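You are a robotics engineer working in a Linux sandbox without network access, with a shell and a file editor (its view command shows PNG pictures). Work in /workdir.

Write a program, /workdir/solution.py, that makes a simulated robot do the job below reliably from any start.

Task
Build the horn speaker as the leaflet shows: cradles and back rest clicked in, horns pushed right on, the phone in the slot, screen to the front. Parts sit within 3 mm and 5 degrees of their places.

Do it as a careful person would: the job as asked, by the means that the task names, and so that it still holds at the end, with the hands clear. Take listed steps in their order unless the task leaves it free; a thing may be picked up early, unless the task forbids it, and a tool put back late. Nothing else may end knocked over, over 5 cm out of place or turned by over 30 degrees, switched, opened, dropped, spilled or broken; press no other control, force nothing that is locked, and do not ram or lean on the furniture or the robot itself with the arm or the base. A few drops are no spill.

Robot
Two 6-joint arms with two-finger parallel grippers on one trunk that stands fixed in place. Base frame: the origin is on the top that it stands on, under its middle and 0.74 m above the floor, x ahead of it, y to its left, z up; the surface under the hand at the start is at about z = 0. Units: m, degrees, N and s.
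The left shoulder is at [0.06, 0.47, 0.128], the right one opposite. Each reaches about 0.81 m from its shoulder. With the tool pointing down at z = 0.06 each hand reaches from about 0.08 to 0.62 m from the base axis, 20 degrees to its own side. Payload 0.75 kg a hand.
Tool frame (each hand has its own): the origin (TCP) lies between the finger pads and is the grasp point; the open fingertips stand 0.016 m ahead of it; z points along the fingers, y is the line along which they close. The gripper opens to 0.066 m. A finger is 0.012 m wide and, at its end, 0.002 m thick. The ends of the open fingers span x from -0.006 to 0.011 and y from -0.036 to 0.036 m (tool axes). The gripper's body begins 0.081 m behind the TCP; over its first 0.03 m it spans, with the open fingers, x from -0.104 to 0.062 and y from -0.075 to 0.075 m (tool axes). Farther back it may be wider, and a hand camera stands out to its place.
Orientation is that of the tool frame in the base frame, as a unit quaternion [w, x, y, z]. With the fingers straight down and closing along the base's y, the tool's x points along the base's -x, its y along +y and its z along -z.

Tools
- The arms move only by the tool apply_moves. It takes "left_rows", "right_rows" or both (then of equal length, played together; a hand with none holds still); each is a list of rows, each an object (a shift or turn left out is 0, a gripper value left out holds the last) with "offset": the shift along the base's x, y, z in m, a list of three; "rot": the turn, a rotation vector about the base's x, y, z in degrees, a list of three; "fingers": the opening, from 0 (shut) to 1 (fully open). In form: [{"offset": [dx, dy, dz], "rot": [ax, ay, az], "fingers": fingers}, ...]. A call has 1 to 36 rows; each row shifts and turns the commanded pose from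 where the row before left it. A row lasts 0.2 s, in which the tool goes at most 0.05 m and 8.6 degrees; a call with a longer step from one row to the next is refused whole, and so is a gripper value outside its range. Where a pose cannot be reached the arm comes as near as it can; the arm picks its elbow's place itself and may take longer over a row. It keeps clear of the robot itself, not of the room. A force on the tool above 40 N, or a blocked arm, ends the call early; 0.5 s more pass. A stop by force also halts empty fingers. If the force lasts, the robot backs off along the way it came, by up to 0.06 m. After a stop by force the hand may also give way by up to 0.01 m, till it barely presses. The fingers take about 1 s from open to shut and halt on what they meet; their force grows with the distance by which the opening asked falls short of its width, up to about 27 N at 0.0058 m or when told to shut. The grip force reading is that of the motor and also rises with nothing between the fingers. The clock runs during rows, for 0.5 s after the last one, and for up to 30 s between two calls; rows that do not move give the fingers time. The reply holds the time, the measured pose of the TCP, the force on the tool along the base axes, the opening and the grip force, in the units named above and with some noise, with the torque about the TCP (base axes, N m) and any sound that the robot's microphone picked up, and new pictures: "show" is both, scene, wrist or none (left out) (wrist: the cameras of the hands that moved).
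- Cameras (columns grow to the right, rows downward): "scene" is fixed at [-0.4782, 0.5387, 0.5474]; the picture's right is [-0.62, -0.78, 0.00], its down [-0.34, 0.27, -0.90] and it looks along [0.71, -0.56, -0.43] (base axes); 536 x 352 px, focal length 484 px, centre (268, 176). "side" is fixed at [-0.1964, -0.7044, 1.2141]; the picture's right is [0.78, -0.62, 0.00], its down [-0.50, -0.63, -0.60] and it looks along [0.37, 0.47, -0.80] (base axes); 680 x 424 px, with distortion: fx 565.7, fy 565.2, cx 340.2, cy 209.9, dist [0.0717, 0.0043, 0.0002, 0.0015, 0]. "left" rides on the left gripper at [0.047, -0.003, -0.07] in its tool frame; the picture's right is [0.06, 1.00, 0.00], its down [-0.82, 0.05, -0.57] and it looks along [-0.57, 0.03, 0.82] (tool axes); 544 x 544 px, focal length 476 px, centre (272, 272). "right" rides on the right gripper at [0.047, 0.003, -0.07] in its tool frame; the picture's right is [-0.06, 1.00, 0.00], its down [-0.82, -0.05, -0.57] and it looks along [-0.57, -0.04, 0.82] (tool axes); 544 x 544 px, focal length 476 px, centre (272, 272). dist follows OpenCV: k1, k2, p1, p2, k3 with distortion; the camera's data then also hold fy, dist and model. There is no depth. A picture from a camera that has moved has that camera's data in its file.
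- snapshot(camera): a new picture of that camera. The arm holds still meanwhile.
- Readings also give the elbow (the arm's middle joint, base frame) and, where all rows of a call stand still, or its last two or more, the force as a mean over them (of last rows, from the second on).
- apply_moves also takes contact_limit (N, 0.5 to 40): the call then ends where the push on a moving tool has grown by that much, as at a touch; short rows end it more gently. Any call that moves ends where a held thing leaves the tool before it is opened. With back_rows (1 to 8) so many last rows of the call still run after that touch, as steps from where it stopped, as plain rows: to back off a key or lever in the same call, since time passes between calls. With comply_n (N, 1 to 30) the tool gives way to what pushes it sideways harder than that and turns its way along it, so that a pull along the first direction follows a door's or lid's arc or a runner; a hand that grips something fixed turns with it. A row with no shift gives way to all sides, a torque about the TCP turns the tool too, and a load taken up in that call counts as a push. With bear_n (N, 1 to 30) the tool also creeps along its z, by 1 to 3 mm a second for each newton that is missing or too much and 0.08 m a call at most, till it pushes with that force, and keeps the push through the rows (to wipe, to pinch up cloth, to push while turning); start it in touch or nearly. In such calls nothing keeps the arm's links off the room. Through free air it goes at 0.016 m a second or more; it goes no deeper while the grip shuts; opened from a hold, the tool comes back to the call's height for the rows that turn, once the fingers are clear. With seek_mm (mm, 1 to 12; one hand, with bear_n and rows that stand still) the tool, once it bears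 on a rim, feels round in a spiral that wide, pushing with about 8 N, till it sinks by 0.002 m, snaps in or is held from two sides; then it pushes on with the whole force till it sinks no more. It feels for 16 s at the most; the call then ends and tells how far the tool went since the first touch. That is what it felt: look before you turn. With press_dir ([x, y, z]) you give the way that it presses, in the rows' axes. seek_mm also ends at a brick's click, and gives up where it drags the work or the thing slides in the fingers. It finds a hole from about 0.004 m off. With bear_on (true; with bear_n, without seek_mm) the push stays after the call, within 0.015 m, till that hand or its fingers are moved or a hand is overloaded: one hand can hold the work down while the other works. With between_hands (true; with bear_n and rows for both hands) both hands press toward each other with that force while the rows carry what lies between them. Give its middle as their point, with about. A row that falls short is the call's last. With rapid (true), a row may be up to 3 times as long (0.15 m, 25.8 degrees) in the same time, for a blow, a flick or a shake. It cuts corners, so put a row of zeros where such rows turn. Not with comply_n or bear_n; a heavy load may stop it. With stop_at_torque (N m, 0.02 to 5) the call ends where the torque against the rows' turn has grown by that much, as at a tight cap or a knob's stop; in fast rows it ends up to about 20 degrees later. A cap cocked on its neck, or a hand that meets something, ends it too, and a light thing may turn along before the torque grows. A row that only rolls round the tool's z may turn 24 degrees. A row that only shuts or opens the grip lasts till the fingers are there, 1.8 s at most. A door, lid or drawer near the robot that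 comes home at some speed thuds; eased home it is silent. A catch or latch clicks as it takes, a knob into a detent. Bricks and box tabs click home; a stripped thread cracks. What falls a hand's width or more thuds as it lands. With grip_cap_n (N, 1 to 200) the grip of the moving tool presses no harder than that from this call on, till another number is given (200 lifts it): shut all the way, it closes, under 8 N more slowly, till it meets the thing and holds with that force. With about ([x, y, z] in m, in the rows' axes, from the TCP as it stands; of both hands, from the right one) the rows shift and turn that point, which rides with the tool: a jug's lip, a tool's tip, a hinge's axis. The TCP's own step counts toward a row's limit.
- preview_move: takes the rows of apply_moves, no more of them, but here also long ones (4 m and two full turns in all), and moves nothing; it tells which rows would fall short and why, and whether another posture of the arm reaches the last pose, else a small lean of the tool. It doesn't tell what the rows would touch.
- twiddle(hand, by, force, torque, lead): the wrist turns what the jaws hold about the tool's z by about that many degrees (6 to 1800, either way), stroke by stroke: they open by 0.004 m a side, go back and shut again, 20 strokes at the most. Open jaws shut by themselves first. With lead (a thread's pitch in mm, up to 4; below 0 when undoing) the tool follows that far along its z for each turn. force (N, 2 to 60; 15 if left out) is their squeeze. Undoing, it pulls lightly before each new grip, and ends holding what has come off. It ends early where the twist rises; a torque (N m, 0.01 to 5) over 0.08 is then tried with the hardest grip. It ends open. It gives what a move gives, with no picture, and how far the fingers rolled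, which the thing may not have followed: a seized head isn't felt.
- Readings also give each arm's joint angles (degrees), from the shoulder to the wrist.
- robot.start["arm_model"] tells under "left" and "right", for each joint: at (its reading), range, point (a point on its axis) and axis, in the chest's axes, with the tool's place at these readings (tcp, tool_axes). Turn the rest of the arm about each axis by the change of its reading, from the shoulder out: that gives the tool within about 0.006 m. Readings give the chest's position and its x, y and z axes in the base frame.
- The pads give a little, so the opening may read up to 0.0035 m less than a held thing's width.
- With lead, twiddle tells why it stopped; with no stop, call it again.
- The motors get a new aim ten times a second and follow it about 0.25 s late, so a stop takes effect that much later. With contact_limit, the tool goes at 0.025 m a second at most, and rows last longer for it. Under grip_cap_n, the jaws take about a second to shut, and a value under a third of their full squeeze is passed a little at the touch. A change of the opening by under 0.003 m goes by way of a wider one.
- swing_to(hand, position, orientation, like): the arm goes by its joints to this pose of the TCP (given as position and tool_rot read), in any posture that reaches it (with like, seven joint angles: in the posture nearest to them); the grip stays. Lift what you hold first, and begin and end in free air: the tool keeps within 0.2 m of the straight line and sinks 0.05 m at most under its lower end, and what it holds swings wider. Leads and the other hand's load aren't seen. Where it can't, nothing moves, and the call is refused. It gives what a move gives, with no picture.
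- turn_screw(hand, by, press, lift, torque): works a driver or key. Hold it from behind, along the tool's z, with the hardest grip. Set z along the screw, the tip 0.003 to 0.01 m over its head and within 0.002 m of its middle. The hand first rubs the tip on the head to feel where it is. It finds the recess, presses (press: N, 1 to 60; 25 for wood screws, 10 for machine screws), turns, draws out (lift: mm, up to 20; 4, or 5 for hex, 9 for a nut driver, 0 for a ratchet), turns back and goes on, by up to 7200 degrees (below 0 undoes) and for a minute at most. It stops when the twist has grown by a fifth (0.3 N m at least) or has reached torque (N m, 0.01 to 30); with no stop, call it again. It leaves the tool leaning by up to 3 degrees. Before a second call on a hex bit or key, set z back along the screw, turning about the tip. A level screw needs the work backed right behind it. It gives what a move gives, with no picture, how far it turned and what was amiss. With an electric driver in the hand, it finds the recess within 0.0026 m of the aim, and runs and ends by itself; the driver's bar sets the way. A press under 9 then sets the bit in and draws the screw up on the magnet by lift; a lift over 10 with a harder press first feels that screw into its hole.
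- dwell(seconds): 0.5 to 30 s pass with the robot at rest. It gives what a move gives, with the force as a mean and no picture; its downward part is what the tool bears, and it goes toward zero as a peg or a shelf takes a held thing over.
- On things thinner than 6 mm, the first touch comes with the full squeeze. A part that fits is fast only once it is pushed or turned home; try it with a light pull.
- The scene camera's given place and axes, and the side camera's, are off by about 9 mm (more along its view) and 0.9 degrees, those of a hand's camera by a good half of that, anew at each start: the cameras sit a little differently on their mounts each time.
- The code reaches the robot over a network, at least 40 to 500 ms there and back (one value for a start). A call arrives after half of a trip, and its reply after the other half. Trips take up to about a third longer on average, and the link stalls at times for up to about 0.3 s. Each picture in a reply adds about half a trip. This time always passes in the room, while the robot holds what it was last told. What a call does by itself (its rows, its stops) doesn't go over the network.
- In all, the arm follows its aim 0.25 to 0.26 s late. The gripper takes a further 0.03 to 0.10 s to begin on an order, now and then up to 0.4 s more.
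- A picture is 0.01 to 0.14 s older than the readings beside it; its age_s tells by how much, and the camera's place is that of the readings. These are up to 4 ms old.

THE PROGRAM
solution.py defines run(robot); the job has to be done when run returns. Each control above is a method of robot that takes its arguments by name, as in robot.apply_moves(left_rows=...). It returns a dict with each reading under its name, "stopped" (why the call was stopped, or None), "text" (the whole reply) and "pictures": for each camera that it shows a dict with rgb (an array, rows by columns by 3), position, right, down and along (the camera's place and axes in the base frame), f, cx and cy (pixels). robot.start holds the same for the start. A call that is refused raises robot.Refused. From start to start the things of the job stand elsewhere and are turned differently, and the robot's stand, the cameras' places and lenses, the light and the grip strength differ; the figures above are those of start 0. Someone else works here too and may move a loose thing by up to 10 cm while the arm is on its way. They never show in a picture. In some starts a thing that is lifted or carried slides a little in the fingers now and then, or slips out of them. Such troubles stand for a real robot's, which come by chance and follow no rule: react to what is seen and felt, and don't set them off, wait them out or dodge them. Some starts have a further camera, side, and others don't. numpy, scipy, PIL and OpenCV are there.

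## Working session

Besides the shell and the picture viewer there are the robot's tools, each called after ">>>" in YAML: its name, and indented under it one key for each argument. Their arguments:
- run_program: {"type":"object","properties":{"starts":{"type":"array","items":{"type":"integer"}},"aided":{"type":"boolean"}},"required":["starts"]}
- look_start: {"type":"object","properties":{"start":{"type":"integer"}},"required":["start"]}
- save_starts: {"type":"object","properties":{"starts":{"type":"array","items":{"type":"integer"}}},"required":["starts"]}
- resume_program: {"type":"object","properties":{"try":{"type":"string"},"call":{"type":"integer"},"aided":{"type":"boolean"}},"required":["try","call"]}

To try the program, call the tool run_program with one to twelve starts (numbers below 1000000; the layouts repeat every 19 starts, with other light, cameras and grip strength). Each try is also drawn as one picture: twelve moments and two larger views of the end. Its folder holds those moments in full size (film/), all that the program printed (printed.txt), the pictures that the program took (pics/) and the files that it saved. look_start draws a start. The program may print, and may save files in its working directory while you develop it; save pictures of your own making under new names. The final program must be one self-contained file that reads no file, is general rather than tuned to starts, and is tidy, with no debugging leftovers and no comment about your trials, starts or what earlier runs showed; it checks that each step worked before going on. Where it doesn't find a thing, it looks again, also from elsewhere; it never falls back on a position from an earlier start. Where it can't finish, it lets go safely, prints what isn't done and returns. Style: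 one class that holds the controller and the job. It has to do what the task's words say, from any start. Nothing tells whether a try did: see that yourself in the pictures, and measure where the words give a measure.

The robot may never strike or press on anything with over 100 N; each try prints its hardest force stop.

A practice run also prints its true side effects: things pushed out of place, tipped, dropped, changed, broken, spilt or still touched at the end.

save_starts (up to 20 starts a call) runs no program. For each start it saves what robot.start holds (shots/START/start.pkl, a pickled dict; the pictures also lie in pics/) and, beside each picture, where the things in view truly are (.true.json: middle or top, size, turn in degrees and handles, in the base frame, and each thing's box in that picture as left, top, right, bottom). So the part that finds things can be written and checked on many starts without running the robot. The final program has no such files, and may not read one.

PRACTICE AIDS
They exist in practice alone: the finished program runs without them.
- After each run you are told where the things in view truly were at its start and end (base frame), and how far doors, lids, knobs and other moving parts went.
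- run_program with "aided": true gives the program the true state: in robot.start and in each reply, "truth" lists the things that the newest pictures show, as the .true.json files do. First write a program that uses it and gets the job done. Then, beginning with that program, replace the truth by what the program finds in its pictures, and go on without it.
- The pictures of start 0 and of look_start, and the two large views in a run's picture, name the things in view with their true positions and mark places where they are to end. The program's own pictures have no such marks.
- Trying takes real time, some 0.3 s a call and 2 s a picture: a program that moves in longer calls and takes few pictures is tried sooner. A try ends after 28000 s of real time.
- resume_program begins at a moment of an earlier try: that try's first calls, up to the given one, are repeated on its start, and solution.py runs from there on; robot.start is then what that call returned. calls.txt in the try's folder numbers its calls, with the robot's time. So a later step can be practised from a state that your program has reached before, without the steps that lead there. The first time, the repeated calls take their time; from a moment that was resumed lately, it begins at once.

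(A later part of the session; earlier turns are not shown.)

```bash
cd /workdir; cat src/h_job.py
```

```text
    # --------------------------------------------------------------------------------------- job

    def place_for(self, name, near, parent="base"):
        """Where a part belongs, as the base or the duct now stands, turned as like to a pose as it may be."""
        frame = self.at["base"]
        if parent == "duct":
            frame = self.pose_of("duct") @ inverse(inverse(frame) @ self.place_for("duct", self.pose_of("duct")))
        places = [frame @ PLACES[name] @ alike for alike in ALIKE[KIND[name]]]
        return min(places, key=lambda place: sizes(gap(place, near))[1])

    def error(self, name, parent="base"):
        """How far a part's middle is shifted, and the part turned, from its place."""
        pose, middle = self.pose_of(name), shift(*MODELS[KIND[name]].middle)
        return gap(self.place_for(name, pose, parent) @ middle, pose @ middle)

    def is_on(self, name):
        """Whether a part sits on the speaker, if not yet exactly in its place."""
        if name not in self.at:
            return False
        error = self.error(name)
        slack = {"horn": 16, "duct": 7, "phone": 7}.get(KIND[name], 4)
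        return abs(error[0]) < 5 and abs(error[1]) < slack and abs(error[2]) < 3.5 and sizes(error)[1] < 10

    def fetch(self, name):
        """Gets a part into a hand so that it can go into its place from there. Gives its hold at that place."""
        route = self.choose_route(name)
        if route is None:
            self.lay_aside(name)
            raise RuntimeError(f"the {name} had to be laid aside first")
        take, put, meeting = route
        self.note(name, take.hand, put.hand, "cost %.1f %.1f" % (take.cost, put.cost), *[x for h in (take, put) for x in (carry(inverse(h.grasp.grip), PINCH[:3, 3]), inverse(h.grasp.grip)[:3, 2], h.opening)])
        if not self.holder(name):
            self.pick(name, take)
        if meeting is not None:
            with self.trying(put):
                self.hand_over(name, put, meeting)
        return put

    def insert(self, name):
        """Takes a part from wherever it is, puts it into its place and lets go of it."""
        put = self.fetch(name)
        hand, kind, grasp = put.hand, KIND[name], self.arms[put.hand].grasp
        way = put.pose[:3, 0] if kind == "horn" else DOWN
        hover = shift(*(-12 if kind == "phone" else 0, 0, 10) - way * (DEPTHS[kind] + 16)) @ put.pose
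        grasp.cost += 2.5  # a grasp that fails again and again is given up for another
        self.present(hand, hover, put.pose)
        place = self.place_for(name, put.pose, "duct" if kind == "phone" else "base")
        hold = self.best_hold(name, self.holds([place], [grasp], [hand]))
        if hold is None:
            raise RuntimeError(f"the {name} has slid too far in the fingers")
        if kind in TABS:
            went_in = self.plug(hand, place)
        elif kind == "horn":
            went_in = self.slide_on(hand, place)
        else:
            went_in = self.lower(hand, place, DEPTHS[kind], place[:3, 1 if kind == "duct" else 0])
        if not went_in:
            self.relax(hand)
            out = way @ (self.pose_of(name) - hover)[:3, 3]
            self.bring(hand, shift(*-way * out) @ self.pose_of(name), pace=4)
            raise RuntimeError(f"the {name} didn't go into its place")
        self.open_hand(hand, hold.opening)
        self.draw_back(hand)

    def mount(self, name):
        """Sees to it that a part sits on the speaker."""
        if name not in self.at and not self.holder(name):
            self.hunt(name)
        if not self.is_on(name):
            self.insert(name)
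            found = self.measure([self.look(hand) for hand in HANDS], name)[name]
            self.note("result", "%.2f" % found.share, self.error(name), "t %.0f" % self.readings["time_s"], "clicks", self.clicks)
            if not found.sure:
                self.forget(name)
            if not self.is_on(name):
                raise RuntimeError(f"the {name} doesn't sit in its place")
        self.placed.append(name)

    def outward(self, hand, parent="base"):
        """How far the horn on a hand's side is from being right on."""
        return SIDE[hand] * self.error(hand + " horn", parent)[1]

    def horns_home(self, within):
        offsets = [self.outward(hand, parent) for hand in HANDS for parent in ("base", "duct")]
        return np.abs([*offsets, self.error("duct")[1]]).max() < within

    def press_horns(self):
        """Takes a horn in each hand and pushes both right on at once, with the duct in the middle."""
        for hand in HANDS:
            self.park(hand)
        for hand in HANDS:
            name = hand + " horn"
            upright = inverse(self.at["base"] @ PLACES[name]) @ self.place_for(name, self.at[name])
            grasp = new_grasp(PINCH @ inverse(shift(25, 0, 6) @ pointing(0, 28)) @ upright, 50)
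            hold = SimpleNamespace(hand=hand, grasp=grasp, opening=FULL_OPENING)
            self.reach_for(name, hold, PLAY["horn"])
            self.take_hold(name, hold)
        beyond = dict.fromkeys(HANDS, 0.0)
        for attempt in range(7):
            self.measure([self.photograph(hand) for hand in HANDS])
            self.note("press", np.array([self.outward(h) for h in HANDS]), self.error("duct")[:3], *(self.force(h) for h in HANDS), self.clicks)
            if self.horns_home(0.9) or attempt == 6:
                break
            for hand in sorted(HANDS, key=self.outward, reverse=True):
                if abs(self.outward(hand)) > 0.5 or self.outward(hand, "duct") > 0.9:
                    lag = max(self.outward(hand), self.outward(hand, "duct"))
                    beyond[hand] = np.clip(beyond[hand] + 0.6 * lag * (attempt > 0), -2, 4)
                    place = self.place_for(hand + " horn", self.pose_of(hand + " horn"))
                    self.bring(hand, place @ shift(beyond[hand]), pace=2)
                    self.arms[hand].in_step[:] = False
        for hand in HANDS:
            self.open_hand(hand, FULL_OPENING)
        for hand in HANDS:
            self.draw_back(hand)

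    def unlatched(self):
        return sum(KIND[name] in TABS for name in self.placed) - self.clicks

    def click_home(self, name, hands):
        """Presses on the duct or the back rest with a fingertip, to latch tabs that a nudge has unlatched.

        The tool leans so that the finger can leave by shutting; the arm would drag the work sideways.
        """
        spot, headings = ((-18, 0, 91), [0]) if name == "duct" else ((35, 0, 139), [90, -90])
        spot = shift(*carry(self.at["base"], spot) + self.error(name)[:3])
        ways, choices = ((0, 40, 0), (20, 40, 1), (-20, 40, 1), (0, 32, 3)), []
        for heading, (change, lean, cost), side in itertools.product(headings, ways, BOTH):
            tool = spot @ pointing(heading + change, lean) @ turn(z=90 * side) @ shift(-5.3, 6.5 * side, -16)
            room = self.clearance(hand_solids(shift(z=8) @ tool, 10), self.things(), 3)
            choices += [(self.strain(hand, tool) + self.strain(hand, shift(z=25) @ tool) + cost + 3 * rank - 2 * room,
                         hand, tool) for rank, hand in enumerate(hands) if room > 0.5]
        if not choices:
            raise RuntimeError(f"there is no room to press on the {name}")
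        _, hand, tool = min(choices, key=lambda choice: choice[0])
        self.park(OTHER[hand])
        self.travel(hand, self.reachable(hand, shift(z=25) @ tool), fingers=10)
        for newtons in (5, 7, 10):
            for height in (14, 8, 3):
                self.glide(hand, shift(z=height) @ tool, pace=4, fingers=10)
            for push in (2, newtons / 2 + 1, newtons):
                self.rub(hand, [], push, rest=8)
                self.note("click", hand, name, push, gap(tool, self.tool(hand))[:3], self.force(hand), self.clicks)
                if self.unlatched() <= 0:
                    break
            held = self.unlatched() <= 0
            self.grip(hand, 0)
            self.note("shut", gap(tool, self.tool(hand))[:3], self.force(hand), self.clicks)
            self.glide(hand, shift(z=10) @ self.tool(hand), pace=8)
            self.note("off", self.clicks)
            if self.unlatched() <= 0 or not held:
                break
        self.glide(hand, shift(z=25) @ tool)

    def inspect(self):
        """Measures the speaker from all sides, and strikes off the parts that are no longer on it."""
        views = []
        for hand in HANDS:
            self.park(OTHER[hand])
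            views += [self.look_at(hand, (0, 0, 65), -SIDE[hand] * yaw, 20, 220, subject=self.placed)
                      for yaw in (130, 50)]
        views = [view for view in views if view]
        for name, found in self.measure(views).items():
            if name in self.placed and not found.sure and not self.measure(views, name, spread(3, 3))[name].sure:
                self.forget(name)
        if "phone" in self.placed and self.phone_marks(views, self.at["phone"]) < -1.5:
            self.at["phone"] = self.judge(views, [colour_map(view, self.scene(view)) for view in views], "phone",
                                          [self.at["phone"]]).pose
        self.placed = [name for name in self.placed if self.is_on(name)]
        self.note("inspect", self.clicks, *("\n      %s %s" % (n, self.error(n)) for n in self.placed))

    def make_fast(self):
        """Pushes the horns right on and latches the tabs again, where that is needed."""
        def whole():
            return {"duct", "left horn", "right horn"} <= set(self.placed)

        self.inspect()
        for within in (1.7, 2.0, 2.2) if "phone" in self.placed else (1.5, 1.9, 2.2):
            if whole() and (self.misplaced() or not self.horns_home(within)):
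                self.press_horns()
                self.inspect()
        for attempt in range(8):
            if whole() and self.unlatched() > 0:
                name = "back rest" if attempt % 2 and "back rest" in self.placed else "duct"
                self.click_home(name, HANDS[::1 if attempt % 4 < 2 else -1])

    def misplaced(self):
        return [name for name in self.placed if (np.array(sizes(self.error(name))) > (2.7, 4.5)).any()]

    def faults(self):
        """What isn't done, in words."""
        faults = [f"the {name} isn't mounted" for name in PLACES if name not in self.placed]
        faults += [f"the {name} isn't quite in its place" for name in self.misplaced()]
        return faults + ["a tab isn't clicked in"] * (self.unlatched() > 0)

    def recover(self):
        """Gets empty hands out of the work after a mishap."""
        for hand, arm in self.arms.items():
            if arm.part in self.placed:
                self.open_hand(hand, FULL_OPENING)
            obstacles = {**self.things(), **self.arm_solids(OTHER[hand])}
            if not arm.part and self.clearance(self.arm_solids(hand), obstacles) < 15:
                self.draw_back(hand)

    def persist(self, step, *arguments, attempts=3):
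        for attempt in range(attempts):
            try:
                if attempt:
                    self.recover()
                return step(*arguments)
            except RuntimeError as trouble:
                if attempt == attempts - 1:
                    raise
                print(f"Trying again: {trouble}.")

    def hemmed_in(self, name):
        """Whether a part will be much harder to get at once the parts before it are mounted."""
        now, at = self.best_take(name), self.at
        earlier = itertools.takewhile(lambda each: each != name, PLACES)
        self.at = {**at, **{each: at["base"] @ PLACES[each] for each in earlier}}
        later, self.at = self.best_take(name), at
        return now is not None and (later is None or later.cost > now.cost + 2)

    def build(self):
        self.persist(self.take_stock)
        for name in PLACES:
            if self.hemmed_in(name):
                self.persist(self.lay_aside, name, attempts=6)
        for _ in range(len(PLACES) + 4):
            name = next((name for name in PLACES if name not in self.placed), None)
            if name:
                self.persist(self.mount, name, attempts=10)
            if name == "right horn" or len(self.placed) == len(PLACES):
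                self.persist(self.make_fast)
            if len(self.placed) == len(PLACES):
                self.persist(self.inspect)
            if not self.faults():
                break

    def finish(self, hand):
        """Leaves a hand empty and clear of the work."""
        if self.arms[hand].part:
            self.set_down(hand)
        self.park(hand)

    def work(self):
        for step, *arguments in ((self.build,), *((self.persist, self.finish, hand) for hand in HANDS)):
            try:
                step(*arguments)
            except RuntimeError as trouble:
                print(f"Giving up: {trouble}.")
        faults = self.faults()
        print("Not done: " + "; ".join(faults) + "." if faults else "The horn speaker is built.")


def run(robot):
    SpeakerBuilder(robot).work()
```

```bash
cd /workdir; cat src/g_handling.py
```

```text
    # ---------------------------------------------------------------------------- choosing a hold

    def strain(self, hand, tool):
        """How awkward a pose of the tool is for the arm; infinite where it can't be taken."""
        joints = self.solve(hand, tool) if tool[2, 2] < -0.3 else None
        if joints is None:
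            return np.inf
        lean = np.arccos(np.clip(-tool[2, 2], -1, 1)) / RAD
        tight = np.minimum(joints - JOINT_LOW, JOINT_HIGH - joints)
        failures = sum(each == hand and max(sizes(gap(pose, tool))) < 25 for each, pose in self.failed)
        return (lean / 25) ** 2 + 3 * ((np.clip(1 - tight / 25, 0, 1) ** 2).sum() + failures) + abs(joints[5]) / 200

    def holds(self, poses, grasps, hands=HANDS):
        """The ways in which the arms could hold a part at one of these poses, if there is room."""
        holds = [SimpleNamespace(hand=hand, pose=pose, grasp=grasp, opening=None,
                                 cost=grasp.cost + self.strain(hand, pose @ inverse(grasp.grip)))
                 for hand, pose, grasp in itertools.product(hands, poses, grasps)]
        return [hold for hold in holds if hold.cost < 15]

    def check_room(self, name, hold):
        """Finds the opening with which the hand best fits round the part; the less room, the higher the cost."""
        if hold.opening is not None:
            return
        hand, width, tool = hold.hand, hold.grasp.width, hold.pose @ inverse(hold.grasp.grip)
        hold.opening, room, things = 0, 0, self.things([name])
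        ways = [self.solve(hand, pose, slack=4) for pose in (tool, tool @ shift(z=-55), shift(z=LIFT) @ tool)]
        part = {} if hold.grasp is self.arms[hand].grasp else {name: (MODELS[KIND[name]], hold.pose)}
        shut = hand_solids(tool, width + 3)
        if all(way is not None for way in ways) and self.clearance(shut, part, 2) > 0.5:
            hold.cost += 2 * any((way < JOINT_LOW).any() or (way > JOINT_HIGH).any() for way in ways)
            most = self.clearance(shut, things, 8)
            if most > 1:
                most = min(most, self.clearance(self.arm_solids(hand, ways[1], width + 8, laden=False), things, 8))
            for opening in np.minimum(width + np.array([20, 14, 8]), FULL_OPENING) if most > 1 else ():
                clear = self.clearance(self.arm_solids(hand, ways[0], opening, laden=False), things, 8)
                room, hold.opening = max((room, hold.opening), (min(clear, most, (opening - width) / 2), opening))
                if clear >= most:
                    break
        hold.cost += max(6 - room, 0) / 1.5 if room > 1 else np.inf

    def best_hold(self, name, holds):
        """The hold that costs least with the room taken into account, or None if none has room."""
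        best, least = None, np.inf
        for hold in sorted(holds, key=lambda hold: hold.cost):
            if hold.cost >= least:
                break
            self.check_room(name, hold)
            if hold.cost < least:
                best, least = hold, hold.cost
        return best

    def best_take(self, name):
        return self.best_hold(name, self.holds([self.at[name]], GRASPS[KIND[name]]))

    def meeting(self, name, take, put):
        """A pose in the air at which one hand can take a part over from the other, or None."""
        holds = sorted((take, put), key=lambda hold: hold.hand)
        left, right = (inverse(hold.grasp.grip) for hold in holds)
        if left[:3, 2] @ right[:3, 2] < -0.55:
            return None
        for backs in ((0, 0), (0, -25), (-25, 0)):
            hands = [hand_solids(shift(z=999) @ tool @ shift(z=back), min(hold.grasp.width + 16, FULL_OPENING))
                     for tool, back, hold in zip((left, right), backs, holds)]
            if self.clearance(*hands, 8) < 7:
                return None
        wrists = carry(left, (0, 0, -150)) - carry(right, (0, 0, -150))
        level = np.eye(4)
        level[:3, :3] = Rotation.align_vectors(
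            [DOWN, (0, 1, 0)], [left[:3, 2] + right[:3, 2], wrists / np.linalg.norm(wrists)], (20, 1))[0].as_matrix()
        for yaw in (0, 20, -20, 40, -40):
            pose = self.footing @ shift(190, 0, 260) @ turn(z=yaw) @ level @ shift(*-MODELS[KIND[name]].middle)
            tools = [(hand, pose @ tool @ shift(z=back))
                     for hand, tool in zip(HANDS, (left, right)) for back in (0, -55)]
            if all(self.strain(hand, tool) < 10 for hand, tool in tools) and all(
                    self.clearance(self.arm_solids(hand, self.solve(hand, tool), laden=False), self.things([name])) > 15
                    for hand, tool in tools):
                return pose
        return None

    def choose_route(self, name):
        """The best holds to take a part and to put it in its place, and where it changes hands, if it does."""
        grasps, hand = GRASPS[KIND[name]], self.holder(name)
        places = [self.at["base"] @ PLACES[name] @ alike for alike in ALIKE[KIND[name]]]
        if hand:
            grasp = self.arms[hand].grasp
            takes = [SimpleNamespace(hand=hand, grasp=grasp, opening=0, cost=0)]
            puts = self.holds(places, [grasp], [hand]) + self.holds(places, grasps, [OTHER[hand]])
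        else:
            takes, puts = self.holds([self.at[name]], grasps), self.holds(places, grasps)

        def cost(take, put):
            return take.cost / 2 + put.cost + HAND_OVER_COST * (take.hand != put.hand)

        routes = [(cost(take, put), take, put) for take, put in itertools.product(takes, puts)
                  if take.hand != put.hand or take.grasp is put.grasp]
        best, least = None, np.inf
        for bound, take, put in sorted(routes, key=lambda route: route[0])[:30000]:
            if bound >= least:
                break
            for hold in (take, put):
                if cost(take, put) < least:
                    self.check_room(name, hold)
            if cost(take, put) < least:
                meeting = None if take.hand == put.hand else self.meeting(name, take, put)
                if take.hand == put.hand or meeting is not None:
                    best, least = (take, put, meeting), cost(take, put)
        return best

    # ---------------------------------------------------------------------- taking and letting go

    def reach_for(self, name, hold, doubt=RESTING):
        """Brings the open hand up to a part and measures the part from there."""
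        hand = hold.hand
        self.travel(hand, self.reachable(hand, self.pose_of(name) @ inverse(hold.grasp.grip) @ shift(z=-55)),
                    fingers=FULL_OPENING)
        giver = [self.photograph(OTHER[hand])] if self.holder(name) else []
        return self.measure([self.look(hand), *giver], name, doubt=doubt)[name]

    def take_hold(self, name, hold):
        hand, width = hold.hand, hold.grasp.width
        pose = self.pose_of(name)
        tool = shift(z=-hold.grasp.deeper) @ pose @ inverse(hold.grasp.grip)
        self.grip(hand, hold.opening)
        self.settle(hand, tool @ shift(z=-35), within=1.5)
        for _ in range(3):
            if not self.glide(hand, tool, contact_limit=10):
                break
        else:
            raise RuntimeError(f"the {hand} hand met something on its way to the {name}")
        self.settle(hand, tool, within=1.2)
        self.grip(hand, 0)
        if not width - 4.5 < self.opening(hand) < width + 3:
            self.grip(hand, hold.opening)
            raise RuntimeError(f"the fingers missed the {name}")
        self.at.pop(name, None)
        pinched = inverse(hold.grasp.grip) @ PINCH
        off = gap(PINCH, inverse(self.tool(hand)) @ pose @ pinched) * (1, 0, 1, 0, 1, 0)  # the fingers centre it
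        self.arms[hand].part, self.arms[hand].grasp = name, new_grasp(nudged(PINCH, off) @ inverse(pinched), width)

    @contextmanager
    def trying(self, hold):
        """Remembers a hold that fails, so that another one is preferred the next time."""
        try:
            yield
        except RuntimeError:
            self.failed.append((hold.hand, hold.pose @ inverse(hold.grasp.grip)))
            raise

    def pick(self, name, hold):
        """Makes sure that a part is still there, takes it and lifts it clear."""
        hand = hold.hand
        self.park(OTHER[hand])
        with self.trying(hold):
            found = self.reach_for(name, hold)
        self.note("pick", "%.2f" % found.share, found.count, gap(hold.pose, found.pose))
        in_holder = name in HOLDERS and sizes(gap(HOLDERS[name], hold.pose))[0] < 5
        poor = found.share < 0.8 and not in_holder and self.doubted != name
        self.doubted = name if poor else None
        if poor or not found.sure or max(sizes(gap(hold.pose, found.pose))) > 8:
            self.forget(name)
            raise RuntimeError(f"the {name} isn't where it was")
        with self.trying(hold):
            self.take_hold(name, hold)
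        lifts = [shift(z=height) @ self.tool(hand) for height in (LIFT, 55, 45, 35)]
        if self.glide(hand, next((tool for tool in lifts if self.solve(hand, tool) is not None), lifts[-1])):
            raise RuntimeError(f"the {name} didn't come up freely")

    def lose_track(self, hand):
        """Breaks off a step when the pictures don't show how a part is held; the second time it is laid down."""
        name, grasp = self.arms[hand].part, self.arms[hand].grasp
        if grasp.unclear:
            self.recover()
            self.set_down(hand)
        grasp.unclear = True
        raise RuntimeError(f"it can't be made out how the {name} sits in the fingers")

    def hand_over(self, name, put, meeting):
        """Passes a part to the other hand, which takes it as it has to be held at its place."""
        giver = OTHER[put.hand]
        self.park(put.hand)
        self.travel(giver, self.reachable(giver, meeting @ inverse(self.arms[giver].grasp.grip)))
        found = self.reach_for(name, put, spread(2, 2))
        self.note("meet", "%.2f" % found.share, found.count, gap(meeting, found.pose))
        if not found.sure:
            self.lose_track(giver)
        self.take_hold(name, SimpleNamespace(hand=put.hand, grasp=put.grasp, opening=put.grasp.width + 16))
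        self.arms[giver].part = None
        self.grip(giver, self.arms[giver].grasp.width + 16)
        self.draw_back(giver)

    def open_hand(self, hand, opening):
        arm = self.arms[hand]
        self.relax(hand)
        self.at[arm.part], arm.part = self.pose_of(arm.part), None
        self.grip(hand, opening)

    def draw_back(self, hand):
        self.glide(hand, self.tool(hand) @ shift(z=-55))

    def free_spot(self, hand):
        """The best hold for laying down what a hand holds: low, and well clear of the other things."""
        arm = self.arms[hand]
        name, shape, poses = arm.part, MODELS[KIND[arm.part]], []
        for stance, yaw, spot in itertools.product(stances(shape), range(0, 360, 45), FREE_SPOTS):
            pose = turn(z=yaw)
            pose[:3, :3] = pose[:3, :3] @ stance
            pose[:3, 3] = spot - np.r_[carry(pose, shape.middle)[:2], carry(pose, shape.corners)[:, 2].min() - 2]
            poses.append(pose)
        arm.grasp.cost = 0
        holds = self.holds(poses, [arm.grasp], [hand])
        others = [*self.things(["board"]).values(), (MODELS["work space"], np.eye(4))]
        for hold in holds:
            free = self.clearance({name: (shape, shift(z=4) @ hold.pose)}, self.things(), 6) > 5
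            room = min(separation(shape, hold.pose, *other, 40) for other in others) if free else -np.inf
            middle = carry(hold.pose, shape.middle)
            hold.cost += (middle[2] + 40 - room) / 10 + abs(middle[1] - 215 * SIDE[hand]) / 200
        return self.best_hold(name, holds)

    def set_down(self, hand):
        """Lays what a hand holds on a free spot."""
        arm, hold = self.arms[hand], self.free_spot(hand)
        name = arm.part
        if hold is None:
            raise RuntimeError(f"there is no room to lay the {name} down")
        self.note("set down", hold.pose[:3, 3], hold.pose[:3, 2], "%.1f" % hold.cost)
        self.park(OTHER[hand])
        self.travel(hand, self.reachable(hand, shift(z=LIFT) @ hold.pose @ inverse(arm.grasp.grip)))
        self.measure([self.photograph(hand)], name, wide=arm.grasp.unclear)
        for _ in range(3):
            if not self.bring(hand, hold.pose, contact_limit=9):
                break
        self.open_hand(hand, hold.opening)
        self.draw_back(hand)
        self.forget(name)

    def lay_aside(self, name):
        """Moves a part that is awkward to get at, or to hold, to a free spot."""
        if not self.holder(name):
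            if name not in self.at:
                self.hunt(name)
            take = self.best_take(name)
            if take is None:
                self.forget(name)
                raise RuntimeError(f"the {name} can't be got hold of as it lies")
            self.pick(name, take)
        self.set_down(self.holder(name))
        self.hunt(name)

    # ----------------------------------------------------------------------------------- fitting

    def bring(self, hand, pose, pace=12.0, **options):
        """Moves the held part straight to a pose."""
        return self.glide(hand, pose @ inverse(self.arms[hand].grasp.grip), pace, **options)

    def present(self, hand, hover, place):
        """Holds a part ready near its place and measures how it sits in the fingers, from several sides."""
        arm, watcher = self.arms[hand], OTHER[hand]
        name, shape = arm.part, MODELS[KIND[arm.part]]
        distance, angle = sizes(gap(self.pose_of(name), hover))
        if distance > 30 or angle > 25:
            self.park(watcher)
            self.travel(hand, self.reachable(hand, shift(z=30) @ hover @ inverse(arm.grasp.grip)))
        self.bring(hand, hover, contact_limit=10)
        placing = self.solve(hand, place @ inverse(arm.grasp.grip), slack=8)
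        avoid = [self.arm_solids(hand, placing)] if placing is not None else []
        focus = carry(hover, shape.middle * (1, 1, 0.4))
        views = [self.look_at(watcher, focus, SIDE[hand] * yaw, 20, 210, avoid=avoid, subject=[name])
                 for yaw in ((90,) if KIND[name] == "horn" else (130, 50))]
        views = [view for view in views if view] + [self.photograph(hand)]
        g0 = arm.grasp.grip
        found = self.measure(views, name)[name]
        if not found.sure or found.share < 0.55:
            found = self.measure(views, name, wide=True)[name]
        self.note("present", "%.2f" % found.share, found.count, gap(g0, arm.grasp.grip), np.array([v.share for v in views]))
        if not found.sure:
            self.lose_track(hand)

    def glance(self, hand):
        """Measures the held part again with both cameras from where they are."""
        found = self.measure([self.look(OTHER[hand]), self.photograph(hand)], self.arms[hand].part)
        self.note("seen", "%.2f" % found[self.arms[hand].part].share)

    def plug(self, hand, place):
        """Puts a tab into its slot, one corner first, and presses it till it clicks. Tells if it did."""
        name, grip, clicks = self.arms[hand].part, self.arms[hand].grasp.grip, self.clicks
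        axis, half = TABS[KIND[name]]

        def tilted(way):
            return place @ shift(*(half - 3) * way) @ shift(z=8) @ turn(*np.cross((0, 0, 7), way)) @ shift(*-half * way)

        def trouble(way):
            tool = tilted(way) @ inverse(grip)
            room = self.clearance(hand_solids(shift(z=-3) @ tool, self.opening(hand)), self.things(), 12)
            return self.strain(hand, shift(z=15) @ tool) - room

        way = min((np.eye(3)[axis], -np.eye(3)[axis]), key=trouble)
        along, up = place[:3, :3] @ way, place[:3, 2]
        across = np.cross(up, along)
        corner = shift(*half * way)
        mouth = place @ corner @ shift(z=8)

        def tip():
            return (self.pose_of(name) @ corner)[:3, 3]

        def offset():
            return np.array([along, across, up]) @ (tip() - mouth[:3, 3])

        def sweep(reach):
            return [self.swing(hand, tip(), across * (side * reach - offset()[1])) for side in (1, -1, 0)]

        for height, pace in ((15, 12), (8, 3), (2, 3)):
            self.bring(hand, shift(*height * up) @ tilted(way), pace)
        self.note("above", offset())
        self.rub(hand, [self.swing(hand, tip(), (-3 - offset()[0]) * along - offset()[1] * across)], 1, rest=6)
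        for reach in (2.5, 3, 4, 5):
            self.note("touch", offset(), self.force(hand))
            if offset()[2] < -1.5 or offset()[0] > -0.5:
                break
            self.rub(hand, sweep(reach), 1 if offset()[2] < 1.5 else 2)
        if offset()[2] > -1.5:
            return False
        pushed = 0
        while offset()[0] < -0.4 and pushed < 6:
            push = self.flex(hand, tip(), 2 * along)
            self.rub(hand, [push / 2] + [push + change for change in sweep(1)], 1, pace=1.2)
            pushed += 2
            self.note("push", offset(), self.force(hand), gap(place, self.pose_of(name))[3:])
        part = self.pose_of(name) @ corner
        upright = nudged(part, np.r_[0, 0, 0, gap(part, mouth)[3:]]) @ inverse(grip @ corner)
        change = self.reachable(hand, upright) - self.joints(hand)
        self.rub(hand, [change * (i + 1) / 8 for i in range(8)] + [change + side for side in sweep(1)], 2, pace=1.2)
        self.note("upright", gap(place, self.pose_of(name)), self.force(hand), self.clicks)
        if gap(place, self.pose_of(name))[2] > 6 and self.clicks <= clicks:
            return False
        self.rub(hand, [self.flex(hand, tip(), -pushed * along)], 3, pace=4)
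        for newtons in (6, 10, 15):
            if self.clicks <= clicks:
                self.rub(hand, [], newtons, rest=8)
                self.note("press", gap(place, self.pose_of(name)), self.force(hand), self.clicks)
        if self.clicks <= clicks:
            self.glance(hand)
        return self.clicks > clicks or abs(gap(place, self.pose_of(name))[2]) < 1.2

    def lower(self, hand, place, depth, across):
        """Lowers a part into its place, feeling across where it catches. Tells if it got there."""
        name = self.arms[hand].part

        def offset():
            return self.pose_of(name)[:3, 3] - place[:3, 3]

        def sink(height, **options):
            aside = offset()[:2] * (np.abs(offset()[:2]) < 0.9)  # the arm can't correct less than this
            self.bring(hand, shift(*aside, height) @ place, **options)

        for above in (14, 8, 3):
            sink(depth + above, pace=4)
        self.note("above", gap(place, self.pose_of(name)))
        reaches = [4, 3, 2]
        for _ in range(16):
            before = offset()[2]
            sink(max(before - (7 if before > depth - 3 else 12), -1), pace=2, contact_limit=5)
            self.note("slide", gap(place, self.pose_of(name)), self.force(hand), bool(self.readings["stopped"]), self.clicks)
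            if offset()[2] < 1 or before - offset()[2] < 1.5:
                self.glance(hand)
                self.note("glance", gap(place, self.pose_of(name)))
                if offset()[2] < 1.8 or not reaches:
                    break
                if self.force(hand)[2] > 2 or self.readings["stopped"] or offset()[2] > depth - 3:
                    reach, point = reaches.pop(), self.pose_of(name)[:3, 3]
                    self.rub(hand, [self.swing(hand, point, across * (side * reach - across @ offset()))
                                    for side in (1, -1, 0)], 2)
                    self.note("feel", gap(place, self.pose_of(name)), self.force(hand), self.clicks)
        return offset()[2] < 2.5

    def slide_on(self, hand, place):
        """Slides a horn over the end of the duct, watching that the duct stays. Tells if it went on."""
        name, depth = self.arms[hand].part, DEPTHS["horn"]

        def seat():
            return self.place_for(name, place, "duct")

        def offset():
            return (inverse(seat()) @ self.pose_of(name))[:3, 3]

        for out in (10, 5, 3, 3):
            self.bring(hand, seat() @ shift(-depth - out), pace=3)
            self.note("before", gap(seat(), self.pose_of(name)))
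            if out == 3 and np.abs(offset()[1:]).max() < 1.1:
                break
        start = seat()
        for goal, lag in ((depth - 4, 2.5), (depth - 12, 5), (9, 6), (0.5, 7)):
            self.bring(hand, start @ shift(-goal), pace=2)
            self.glance(hand)
            self.note("on", goal, gap(seat(), self.pose_of(name)), self.at["duct"][:3, 3], self.force(hand), self.clicks)
            if -offset()[0] > goal + lag + max(0, (inverse(start) @ place)[0, 3]):
                break
        return -offset()[0] < 14

    def note(self, *words):
        print("  ", *words)
```

```bash
cd /workdir; cat src/d_control.py
```

```text
class SpeakerBuilder:
    """The controller of both arms, and the job. A step that can't be done raises RuntimeError."""

    def __init__(self, robot):
        self.robot = robot
        self.readings = robot.start
        self.random = np.random.default_rng(0)
        self.footing = shift(-180)  # the robot's frame in the board's
        self.at = {}  # poses of the things that no hand holds
        self.last_seen = {name: np.array([100.0, 100, 0]) for name in PLACES}  # where to look first for a lost part
        self.placed = []  # the parts that have been put on the base
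        self.doubted = None  # the part that has last been looked for again because it matched poorly
        self.failed = []  # the hands and tool poses of the holds that have failed
        self.clicks = 0  # how many tabs have been heard to click in, and not to pop out again
        self.arms = {hand: self.new_arm(hand) for hand in HANDS}
        for hand, arm in self.arms.items():
            arm.aim = self.joints(hand)

    def new_arm(self, hand):
        start = self.robot.start
        build = start["arm_model"][hand]
        points = 1000 * np.array([build["point"][1], build["point"][3], build["point"][5], build["tcp"]])
        mount = inverse(self.read_tool(hand)) @ self.new_view(start["pictures"][hand], hand).pose
        return SimpleNamespace(
            shoulder=points[0] + 1000 * np.array(start["chest position"]),
            lengths=np.linalg.norm(np.diff(points, axis=0), axis=1), mount=mount, band=DEAD_BAND.copy(),
            in_step=np.zeros(6, bool),  # whether each joint's aim is known; the robot shifts it in contact
            errors=np.zeros(len(ERROR_SPREAD)), doubt=np.diag(ERROR_SPREAD ** 2), part=None, grasp=None)

    # ------------------------------------------------------------------------ where the arms are

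    def read_tool(self, hand):
        pose = shift(*1000 * np.array(self.readings[hand + "_position"]))
        pose[:3, :3] = Rotation.from_quat(np.roll(self.readings[hand + "_tool_rot"], -1)).as_matrix()
        return pose

    def joints(self, hand):
        return arm_joints(self.arms[hand], self.read_tool(hand))

    def opening(self, hand):
        return 1000 * self.readings[hand + "_opening"]

    def force(self, hand):
        reading = self.readings.get(hand + "_mean force", self.readings[hand + "_wrist_force"])
        return self.footing[:3, :3] @ reading

    def tool(self, hand, joints=None):
        """The tool's true pose, now or at the given joint angles."""
        arm = self.arms[hand]
        chain = arm_chain(arm, self.joints(hand) if joints is None else joints)
        return self.footing @ nudged(chain.tool, error_rates(chain, chain.tool[:3, 3]) @ arm.errors)

    def solve(self, hand, tool, slack=0.0):
        """The joint angles for a true pose of the tool, or None where the arm can't take it."""
        arm = self.arms[hand]
        wanted = inverse(self.footing) @ tool
        joints = arm_joints(arm, wanted)
        for _ in range(3):
            chain = arm_chain(arm, joints)
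            error = error_rates(chain, chain.tool[:3, 3]) @ arm.errors
            joints = arm_joints(arm, nudged(wanted, -error))
        inside = (joints > JOINT_LOW - slack).all() and (joints < JOINT_HIGH + slack).all()
        return joints if inside else None

    def reachable(self, hand, tool):
        joints = self.solve(hand, tool, slack=6)
        if joints is None:
            raise RuntimeError(f"the {hand} arm can't reach")
        return joints

    def holder(self, name):
        return next((hand for hand, arm in self.arms.items() if arm.part == name), None)

    def pose_of(self, name):
        hand = self.holder(name)
        return self.tool(hand) @ self.arms[hand].grasp.grip if hand else self.at[name]

    def set_pose(self, name, pose):
        hand = self.holder(name)
        if hand:
            self.arms[hand].grasp.grip = inverse(self.tool(hand)) @ pose
        else:
            self.at[name] = pose

    def forget(self, name):
        """Gives up what is known of a part's pose, but for where to look for it."""
        if name in self.at:
            self.last_seen[name] = carry(self.at.pop(name), MODELS[KIND[name]].middle)
        self.placed = [each for each in self.placed if each != name]

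    def arm_solids(self, hand, joints=None, opening=None, laden=True):
        """The models and poses of an arm and of what it holds."""
        arm = self.arms[hand]
        joints = self.joints(hand) if joints is None else joints
        tool = self.tool(hand, joints)
        solids = hand_solids(tool, self.opening(hand) if opening is None else opening)
        solids["forearm"] = (MODELS["link"], self.footing @ arm_chain(arm, joints).fore)
        if arm.part and laden:
            solids[arm.part] = (MODELS[KIND[arm.part]], tool @ arm.grasp.grip)
        return solids

    def things(self, without=()):
        return {name: (MODELS[KIND[name]], pose) for name, pose in self.at.items() if name not in without}

    def clearance(self, solids, obstacles, limit=20.0):
        least = min(carry(pose, shape.corners)[:, 2].min() for shape, pose in solids.values())
        for (shape, pose), (other, other_pose) in itertools.product(solids.values(), obstacles.values()):
            if least < -3:
                break
            least = min(least, separation(shape, pose, other, other_pose, limit))
        return min(least, limit)

    # ------------------------------------------------------------------------------------ moving

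    def play(self, hand, rows, **options):
        try:
            self.readings = self.robot.apply_moves(**{hand + "_rows": rows}, **options)
        except self.robot.Refused as refusal:
            raise RuntimeError(f"the robot refused a move ({refusal})") from refusal
        heard = str(self.readings.get("heard"))
        self.clicks += heard.count("snap") - heard.count("pop")

    def send(self, hand, aims, pace=35.0, fingers=None, rest=0, **options):
        """Leads the arm's aim through these joint angles; tells why it was stopped, if it was."""
        arm = self.arms[hand]
        aims, rows, passed = [arm.aim, *aims], [], [arm.aim]
        for start, end in zip(aims, aims[1:]):
            step = gap(arm_chain(arm, start).tool, arm_chain(arm, end).tool)
            distance, angle = sizes(step)
            count = int(max(distance / pace, angle / 7)) + 1
            rows += [{"offset": list(step[:3] / count / 1000), "rot": list(step[3:] / count)}] * count
            passed += list(np.linspace(start, end, int(distance) + 2))
        rows += [{"offset": [0, 0, 0]}] * rest
        if fingers is not None:
            rows = [dict(row, fingers=min(fingers / FULL_OPENING, 1.0)) for row in rows]
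        arm.aim = aims[-1]
        arm.in_step &= "bear_n" not in options
        for first in range(0, len(rows), 36):
            self.play(hand, rows[first:first + 36], **options)
            if self.readings["stopped"] or "out of reach" in self.readings["text"]:
                got = self.read_tool(hand)  # the aim is left on its way, as far along as the tool got
                arm.aim = min(passed, key=lambda aim: sum(sizes(gap(arm_chain(arm, aim).tool, got))))
                arm.in_step[:] = False
                break
        if arm.part and self.opening(hand) < max(arm.grasp.width - 8, 1.5):
            name, self.last_seen[arm.part], arm.part = arm.part, self.tool(hand)[:3, 3], None
            self.forget(name)
            raise RuntimeError(f"the {name} slipped out of the fingers")
        return self.readings["stopped"]

    def drive(self, hand, path, **options):
        """Takes the arm through free air along a path of joint angles, leading each joint by its dead band."""
        arm = self.arms[hand]
        start = self.joints(hand)
        reach = np.linalg.norm((arm_chain(arm, path[-1]).pivots[4] - arm.shoulder)[:2])
        band = arm.band * (1, 0.6 + reach / 600, 1, 1, 1, 1)  # the shoulder's friction grows with its load
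        lead = first_lead = np.clip(arm.aim - start, -band - 0.3, band + 0.3)
        arm.aim = start + lead
        place, aims = start, []
        for joints in path:
            moves = np.abs(joints - place) > 0.04
            lead = np.where(moves, np.sign(joints - place) * band, lead)
            place = np.where(moves, joints, place)
            aims.append(place + lead)
        stopped = self.send(hand, aims, **options)
        if not stopped:
            end, far = self.joints(hand), np.abs(place - start) > 4
            reversed_ = (np.abs(lead - first_lead) > 1.2 * band) & ~far & arm.in_step
            short = np.clip((place - end) * np.sign(lead), -0.3, 0.3)
            arm.band = np.clip(arm.band + 0.12 * short * reversed_, 0.7 * DEAD_BAND, 2.5 * DEAD_BAND)
            trailing = ((end - start) * np.sign(lead) > 0.1) | far
            arm.aim = arm.aim + (end + np.sign(lead) * band - arm.aim) * trailing * np.where(arm.in_step, 0.5, 0.9)
            arm.in_step |= trailing
        return stopped

    def glide(self, hand, tool, pace=12.0, **options):
        """Takes the tool straight to a pose."""
        start = self.tool(hand)
        step = gap(start, tool)
        distance, angle = sizes(step)
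        count = int(max(distance / 8, angle / 4)) + 1
        path = [self.reachable(hand, nudged(start, step * (i + 1) / count)) for i in range(count)]
        return self.drive(hand, path, pace=pace, **options)

    def settle(self, hand, tool, within):
        """Corrects the tool's pose until the fingertips lie about as near to their place as asked."""
        def miss():
            return max(sizes(gap(self.tool(hand) @ PINCH, tool @ PINCH)))

        for _ in range(2):
            if miss() > within:
                self.glide(hand, tool)
        if miss() > 6:
            raise RuntimeError(f"the {hand} hand can't get to where it is needed")

    def grip(self, hand, opening):
        self.send(hand, [], fingers=opening, rest=3)

    def detours(self, hand, start, goal):
        """Paths of joint angles from start to goal: the straight one, then ones that go up and round."""
        shoulder = carry(self.footing, self.arms[hand].shoulder)

        def raised(pose, height, pulls=(0, 0.1, 0.2)):
            lifted = (shift(*pull * (shoulder - pose[:3, 3])[:2], max(0, height - pose[2, 3])) @ pose for pull in pulls)
            return next((joints for joints in (self.solve(hand, pose) for pose in lifted) if joints is not None), None)

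        def through(*stops):
            stops, path = [start, *(joints for joints in stops if joints is not None), goal], []
            for a, b in zip(stops, stops[1:]):
                count = int(max(np.abs(b - a)[:3].max() / 2.5, np.abs(b - a).max() / 6) + 0.98)
                path += [a + (b - a) * (i + 1) / count for i in range(count)]
            return path or [goal]

        def climb(pose, height):
            return [raised(pose, level) for level in (*np.arange(pose[2, 3], height - 10, 30), height)]

        yield through()
        for attempt in range(50):
            height, back = 140 + 50 * (attempt % 4), 60 * (attempt // 4 % 2)
            first, last = (self.tool(hand, joints) @ shift(z=-back) for joints in (start, goal))
            stray = self.random.normal((0, -15, 10, 0, 0, 0), (20, 15, 15, 10, 15, 15)) * (0.4 + attempt / 50)
            middle = np.clip((start + goal) / 2 + stray, JOINT_LOW + (0, 0, 20, 0, 0, 0), JOINT_HIGH)
            aside = [raised(pose, height, self.random.uniform(0.1, 0.5, 3)) for pose in (first, last)]
            between = [] if attempt < 8 else aside if attempt % 3 else [middle]
            yield through(*climb(first, height), *between, *climb(last, height)[::-1])

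    def plan(self, hand, goal, opening=None):
        """A path of joint angles that keeps the arm and its load clear, also as the fingers go to an opening."""
        start, part = self.joints(hand), self.arms[hand].part
        obstacles = [*self.things().values(), *self.arm_solids(OTHER[hand]).values()]

        def room(joints):
            solids = self.arm_solids(hand, joints)
            if part:
                solids["slid"] = (solids[part][0], shift(z=-SLIDE) @ solids[part][1])
            elif opening is not None and abs(opening - self.opening(hand)) > 2:
                later = hand_solids(solids["hand"][1], opening)
                solids.update({"later " + name: later[name] for name in ("finger+", "finger-")})
            return np.array([[carry(pose, shape.corners)[:, 2].min(),
                              *(separation(shape, pose, *obstacle, 17) for obstacle in obstacles)]
                             for shape, pose in solids.values()])

        ends = [(joints, room(joints)) for joints in (start, goal)]

        def free(joints, wanted, share, growth):
            """Two solids may be close only near an end of the path at which they are close."""
            near = np.minimum(*(np.minimum(there - 1.5, share * there) + growth * np.abs(joints - end).max()
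                                for end, there in ends))
            return (room(joints) >= np.minimum(near, wanted)).all()

        for care in ((15, 1, 0.7), (12, 0.7, 0.3), (7, 0.4, 0.05)):
            for path in self.detours(hand, start, goal):
                if all(free(path[i], *care) for i in self.random.permutation(len(path))):
                    return path
        raise RuntimeError(f"the {hand} arm finds no free way")

    def travel(self, hand, goal, fingers=None, **options):
        """Takes the arm to joint angles, round whatever is in the way. The fingers move once they have room."""
        def cramped(joints):
            return fingers is not None and abs(fingers - self.opening(hand)) > 2 and any(
                self.clearance(hand_solids(self.tool(hand, joints), opening), self.things(), 8) < 7
                for opening in np.linspace(fingers, self.opening(hand), 3, endpoint=False))

        for _ in range(3):
            path = self.plan(hand, goal, fingers)
            early = len(list(itertools.takewhile(cramped, [self.joints(hand), *path][:-2])))
            stopped = early and self.drive(hand, path[:early])
            stopped = stopped or self.drive(hand, path[early:], fingers=fingers, **options)
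            if stopped:
                raise RuntimeError(f"the {hand} arm was stopped on its way: {stopped}")
            if sizes(gap(self.tool(hand), self.tool(hand, goal)))[0] < 25:
                return
        raise RuntimeError(f"the {hand} hand can't get to where it is needed")

    def park(self, hand):
        home = arm_joints(self.arms[hand], shift(230, SIDE[hand] * 360, 250) @ pointing(-SIDE[hand] * 45))
        if np.abs(home - self.joints(hand)).max() > 5:
            self.travel(hand, home)

    def swing(self, hand, point, move):
        """The turn of the wrist alone that moves a point sideways; the wrist has little friction."""
        chain = arm_chain(self.arms[hand], self.joints(hand))
        lever = carry(inverse(self.footing), point) - chain.pivots[4]
        spin = np.cross(lever, move @ self.footing[:3, :3]) / (lever @ lever) / RAD
        return np.r_[0, 0, 0, np.linalg.solve(chain.axes[3:].T, spin)]

    def flex(self, hand, point, force):
        """How far the aim has to lie beyond the joints for a point to push with a force."""
        rates = jacobian(arm_chain(self.arms[hand], self.joints(hand)), carry(inverse(self.footing), point))[:3]
        return (force @ self.footing[:3, :3]) @ rates / RAD / STIFFNESS

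    def rub(self, hand, changes, newtons, pace=0.7, rest=2):
        """Leads the aim through these changes of the joints while the tool bears down."""
        aims = [self.arms[hand].aim + change for change in changes]
        self.send(hand, aims, pace=pace, rest=rest, bear_n=newtons, press_dir=list(DOWN))

    def relax(self, hand):
        """Gives way until the tool no longer presses on anything."""
        for _ in range(4):
            self.send(hand, [], rest=3)
            if np.linalg.norm(self.force(hand)) < 3:
                break
            change = self.flex(hand, self.tool(hand)[:3, 3], 0.7 * self.force(hand))
            self.send(hand, [self.arms[hand].aim + change], pace=4)
        self.arms[hand].aim = self.joints(hand)
```

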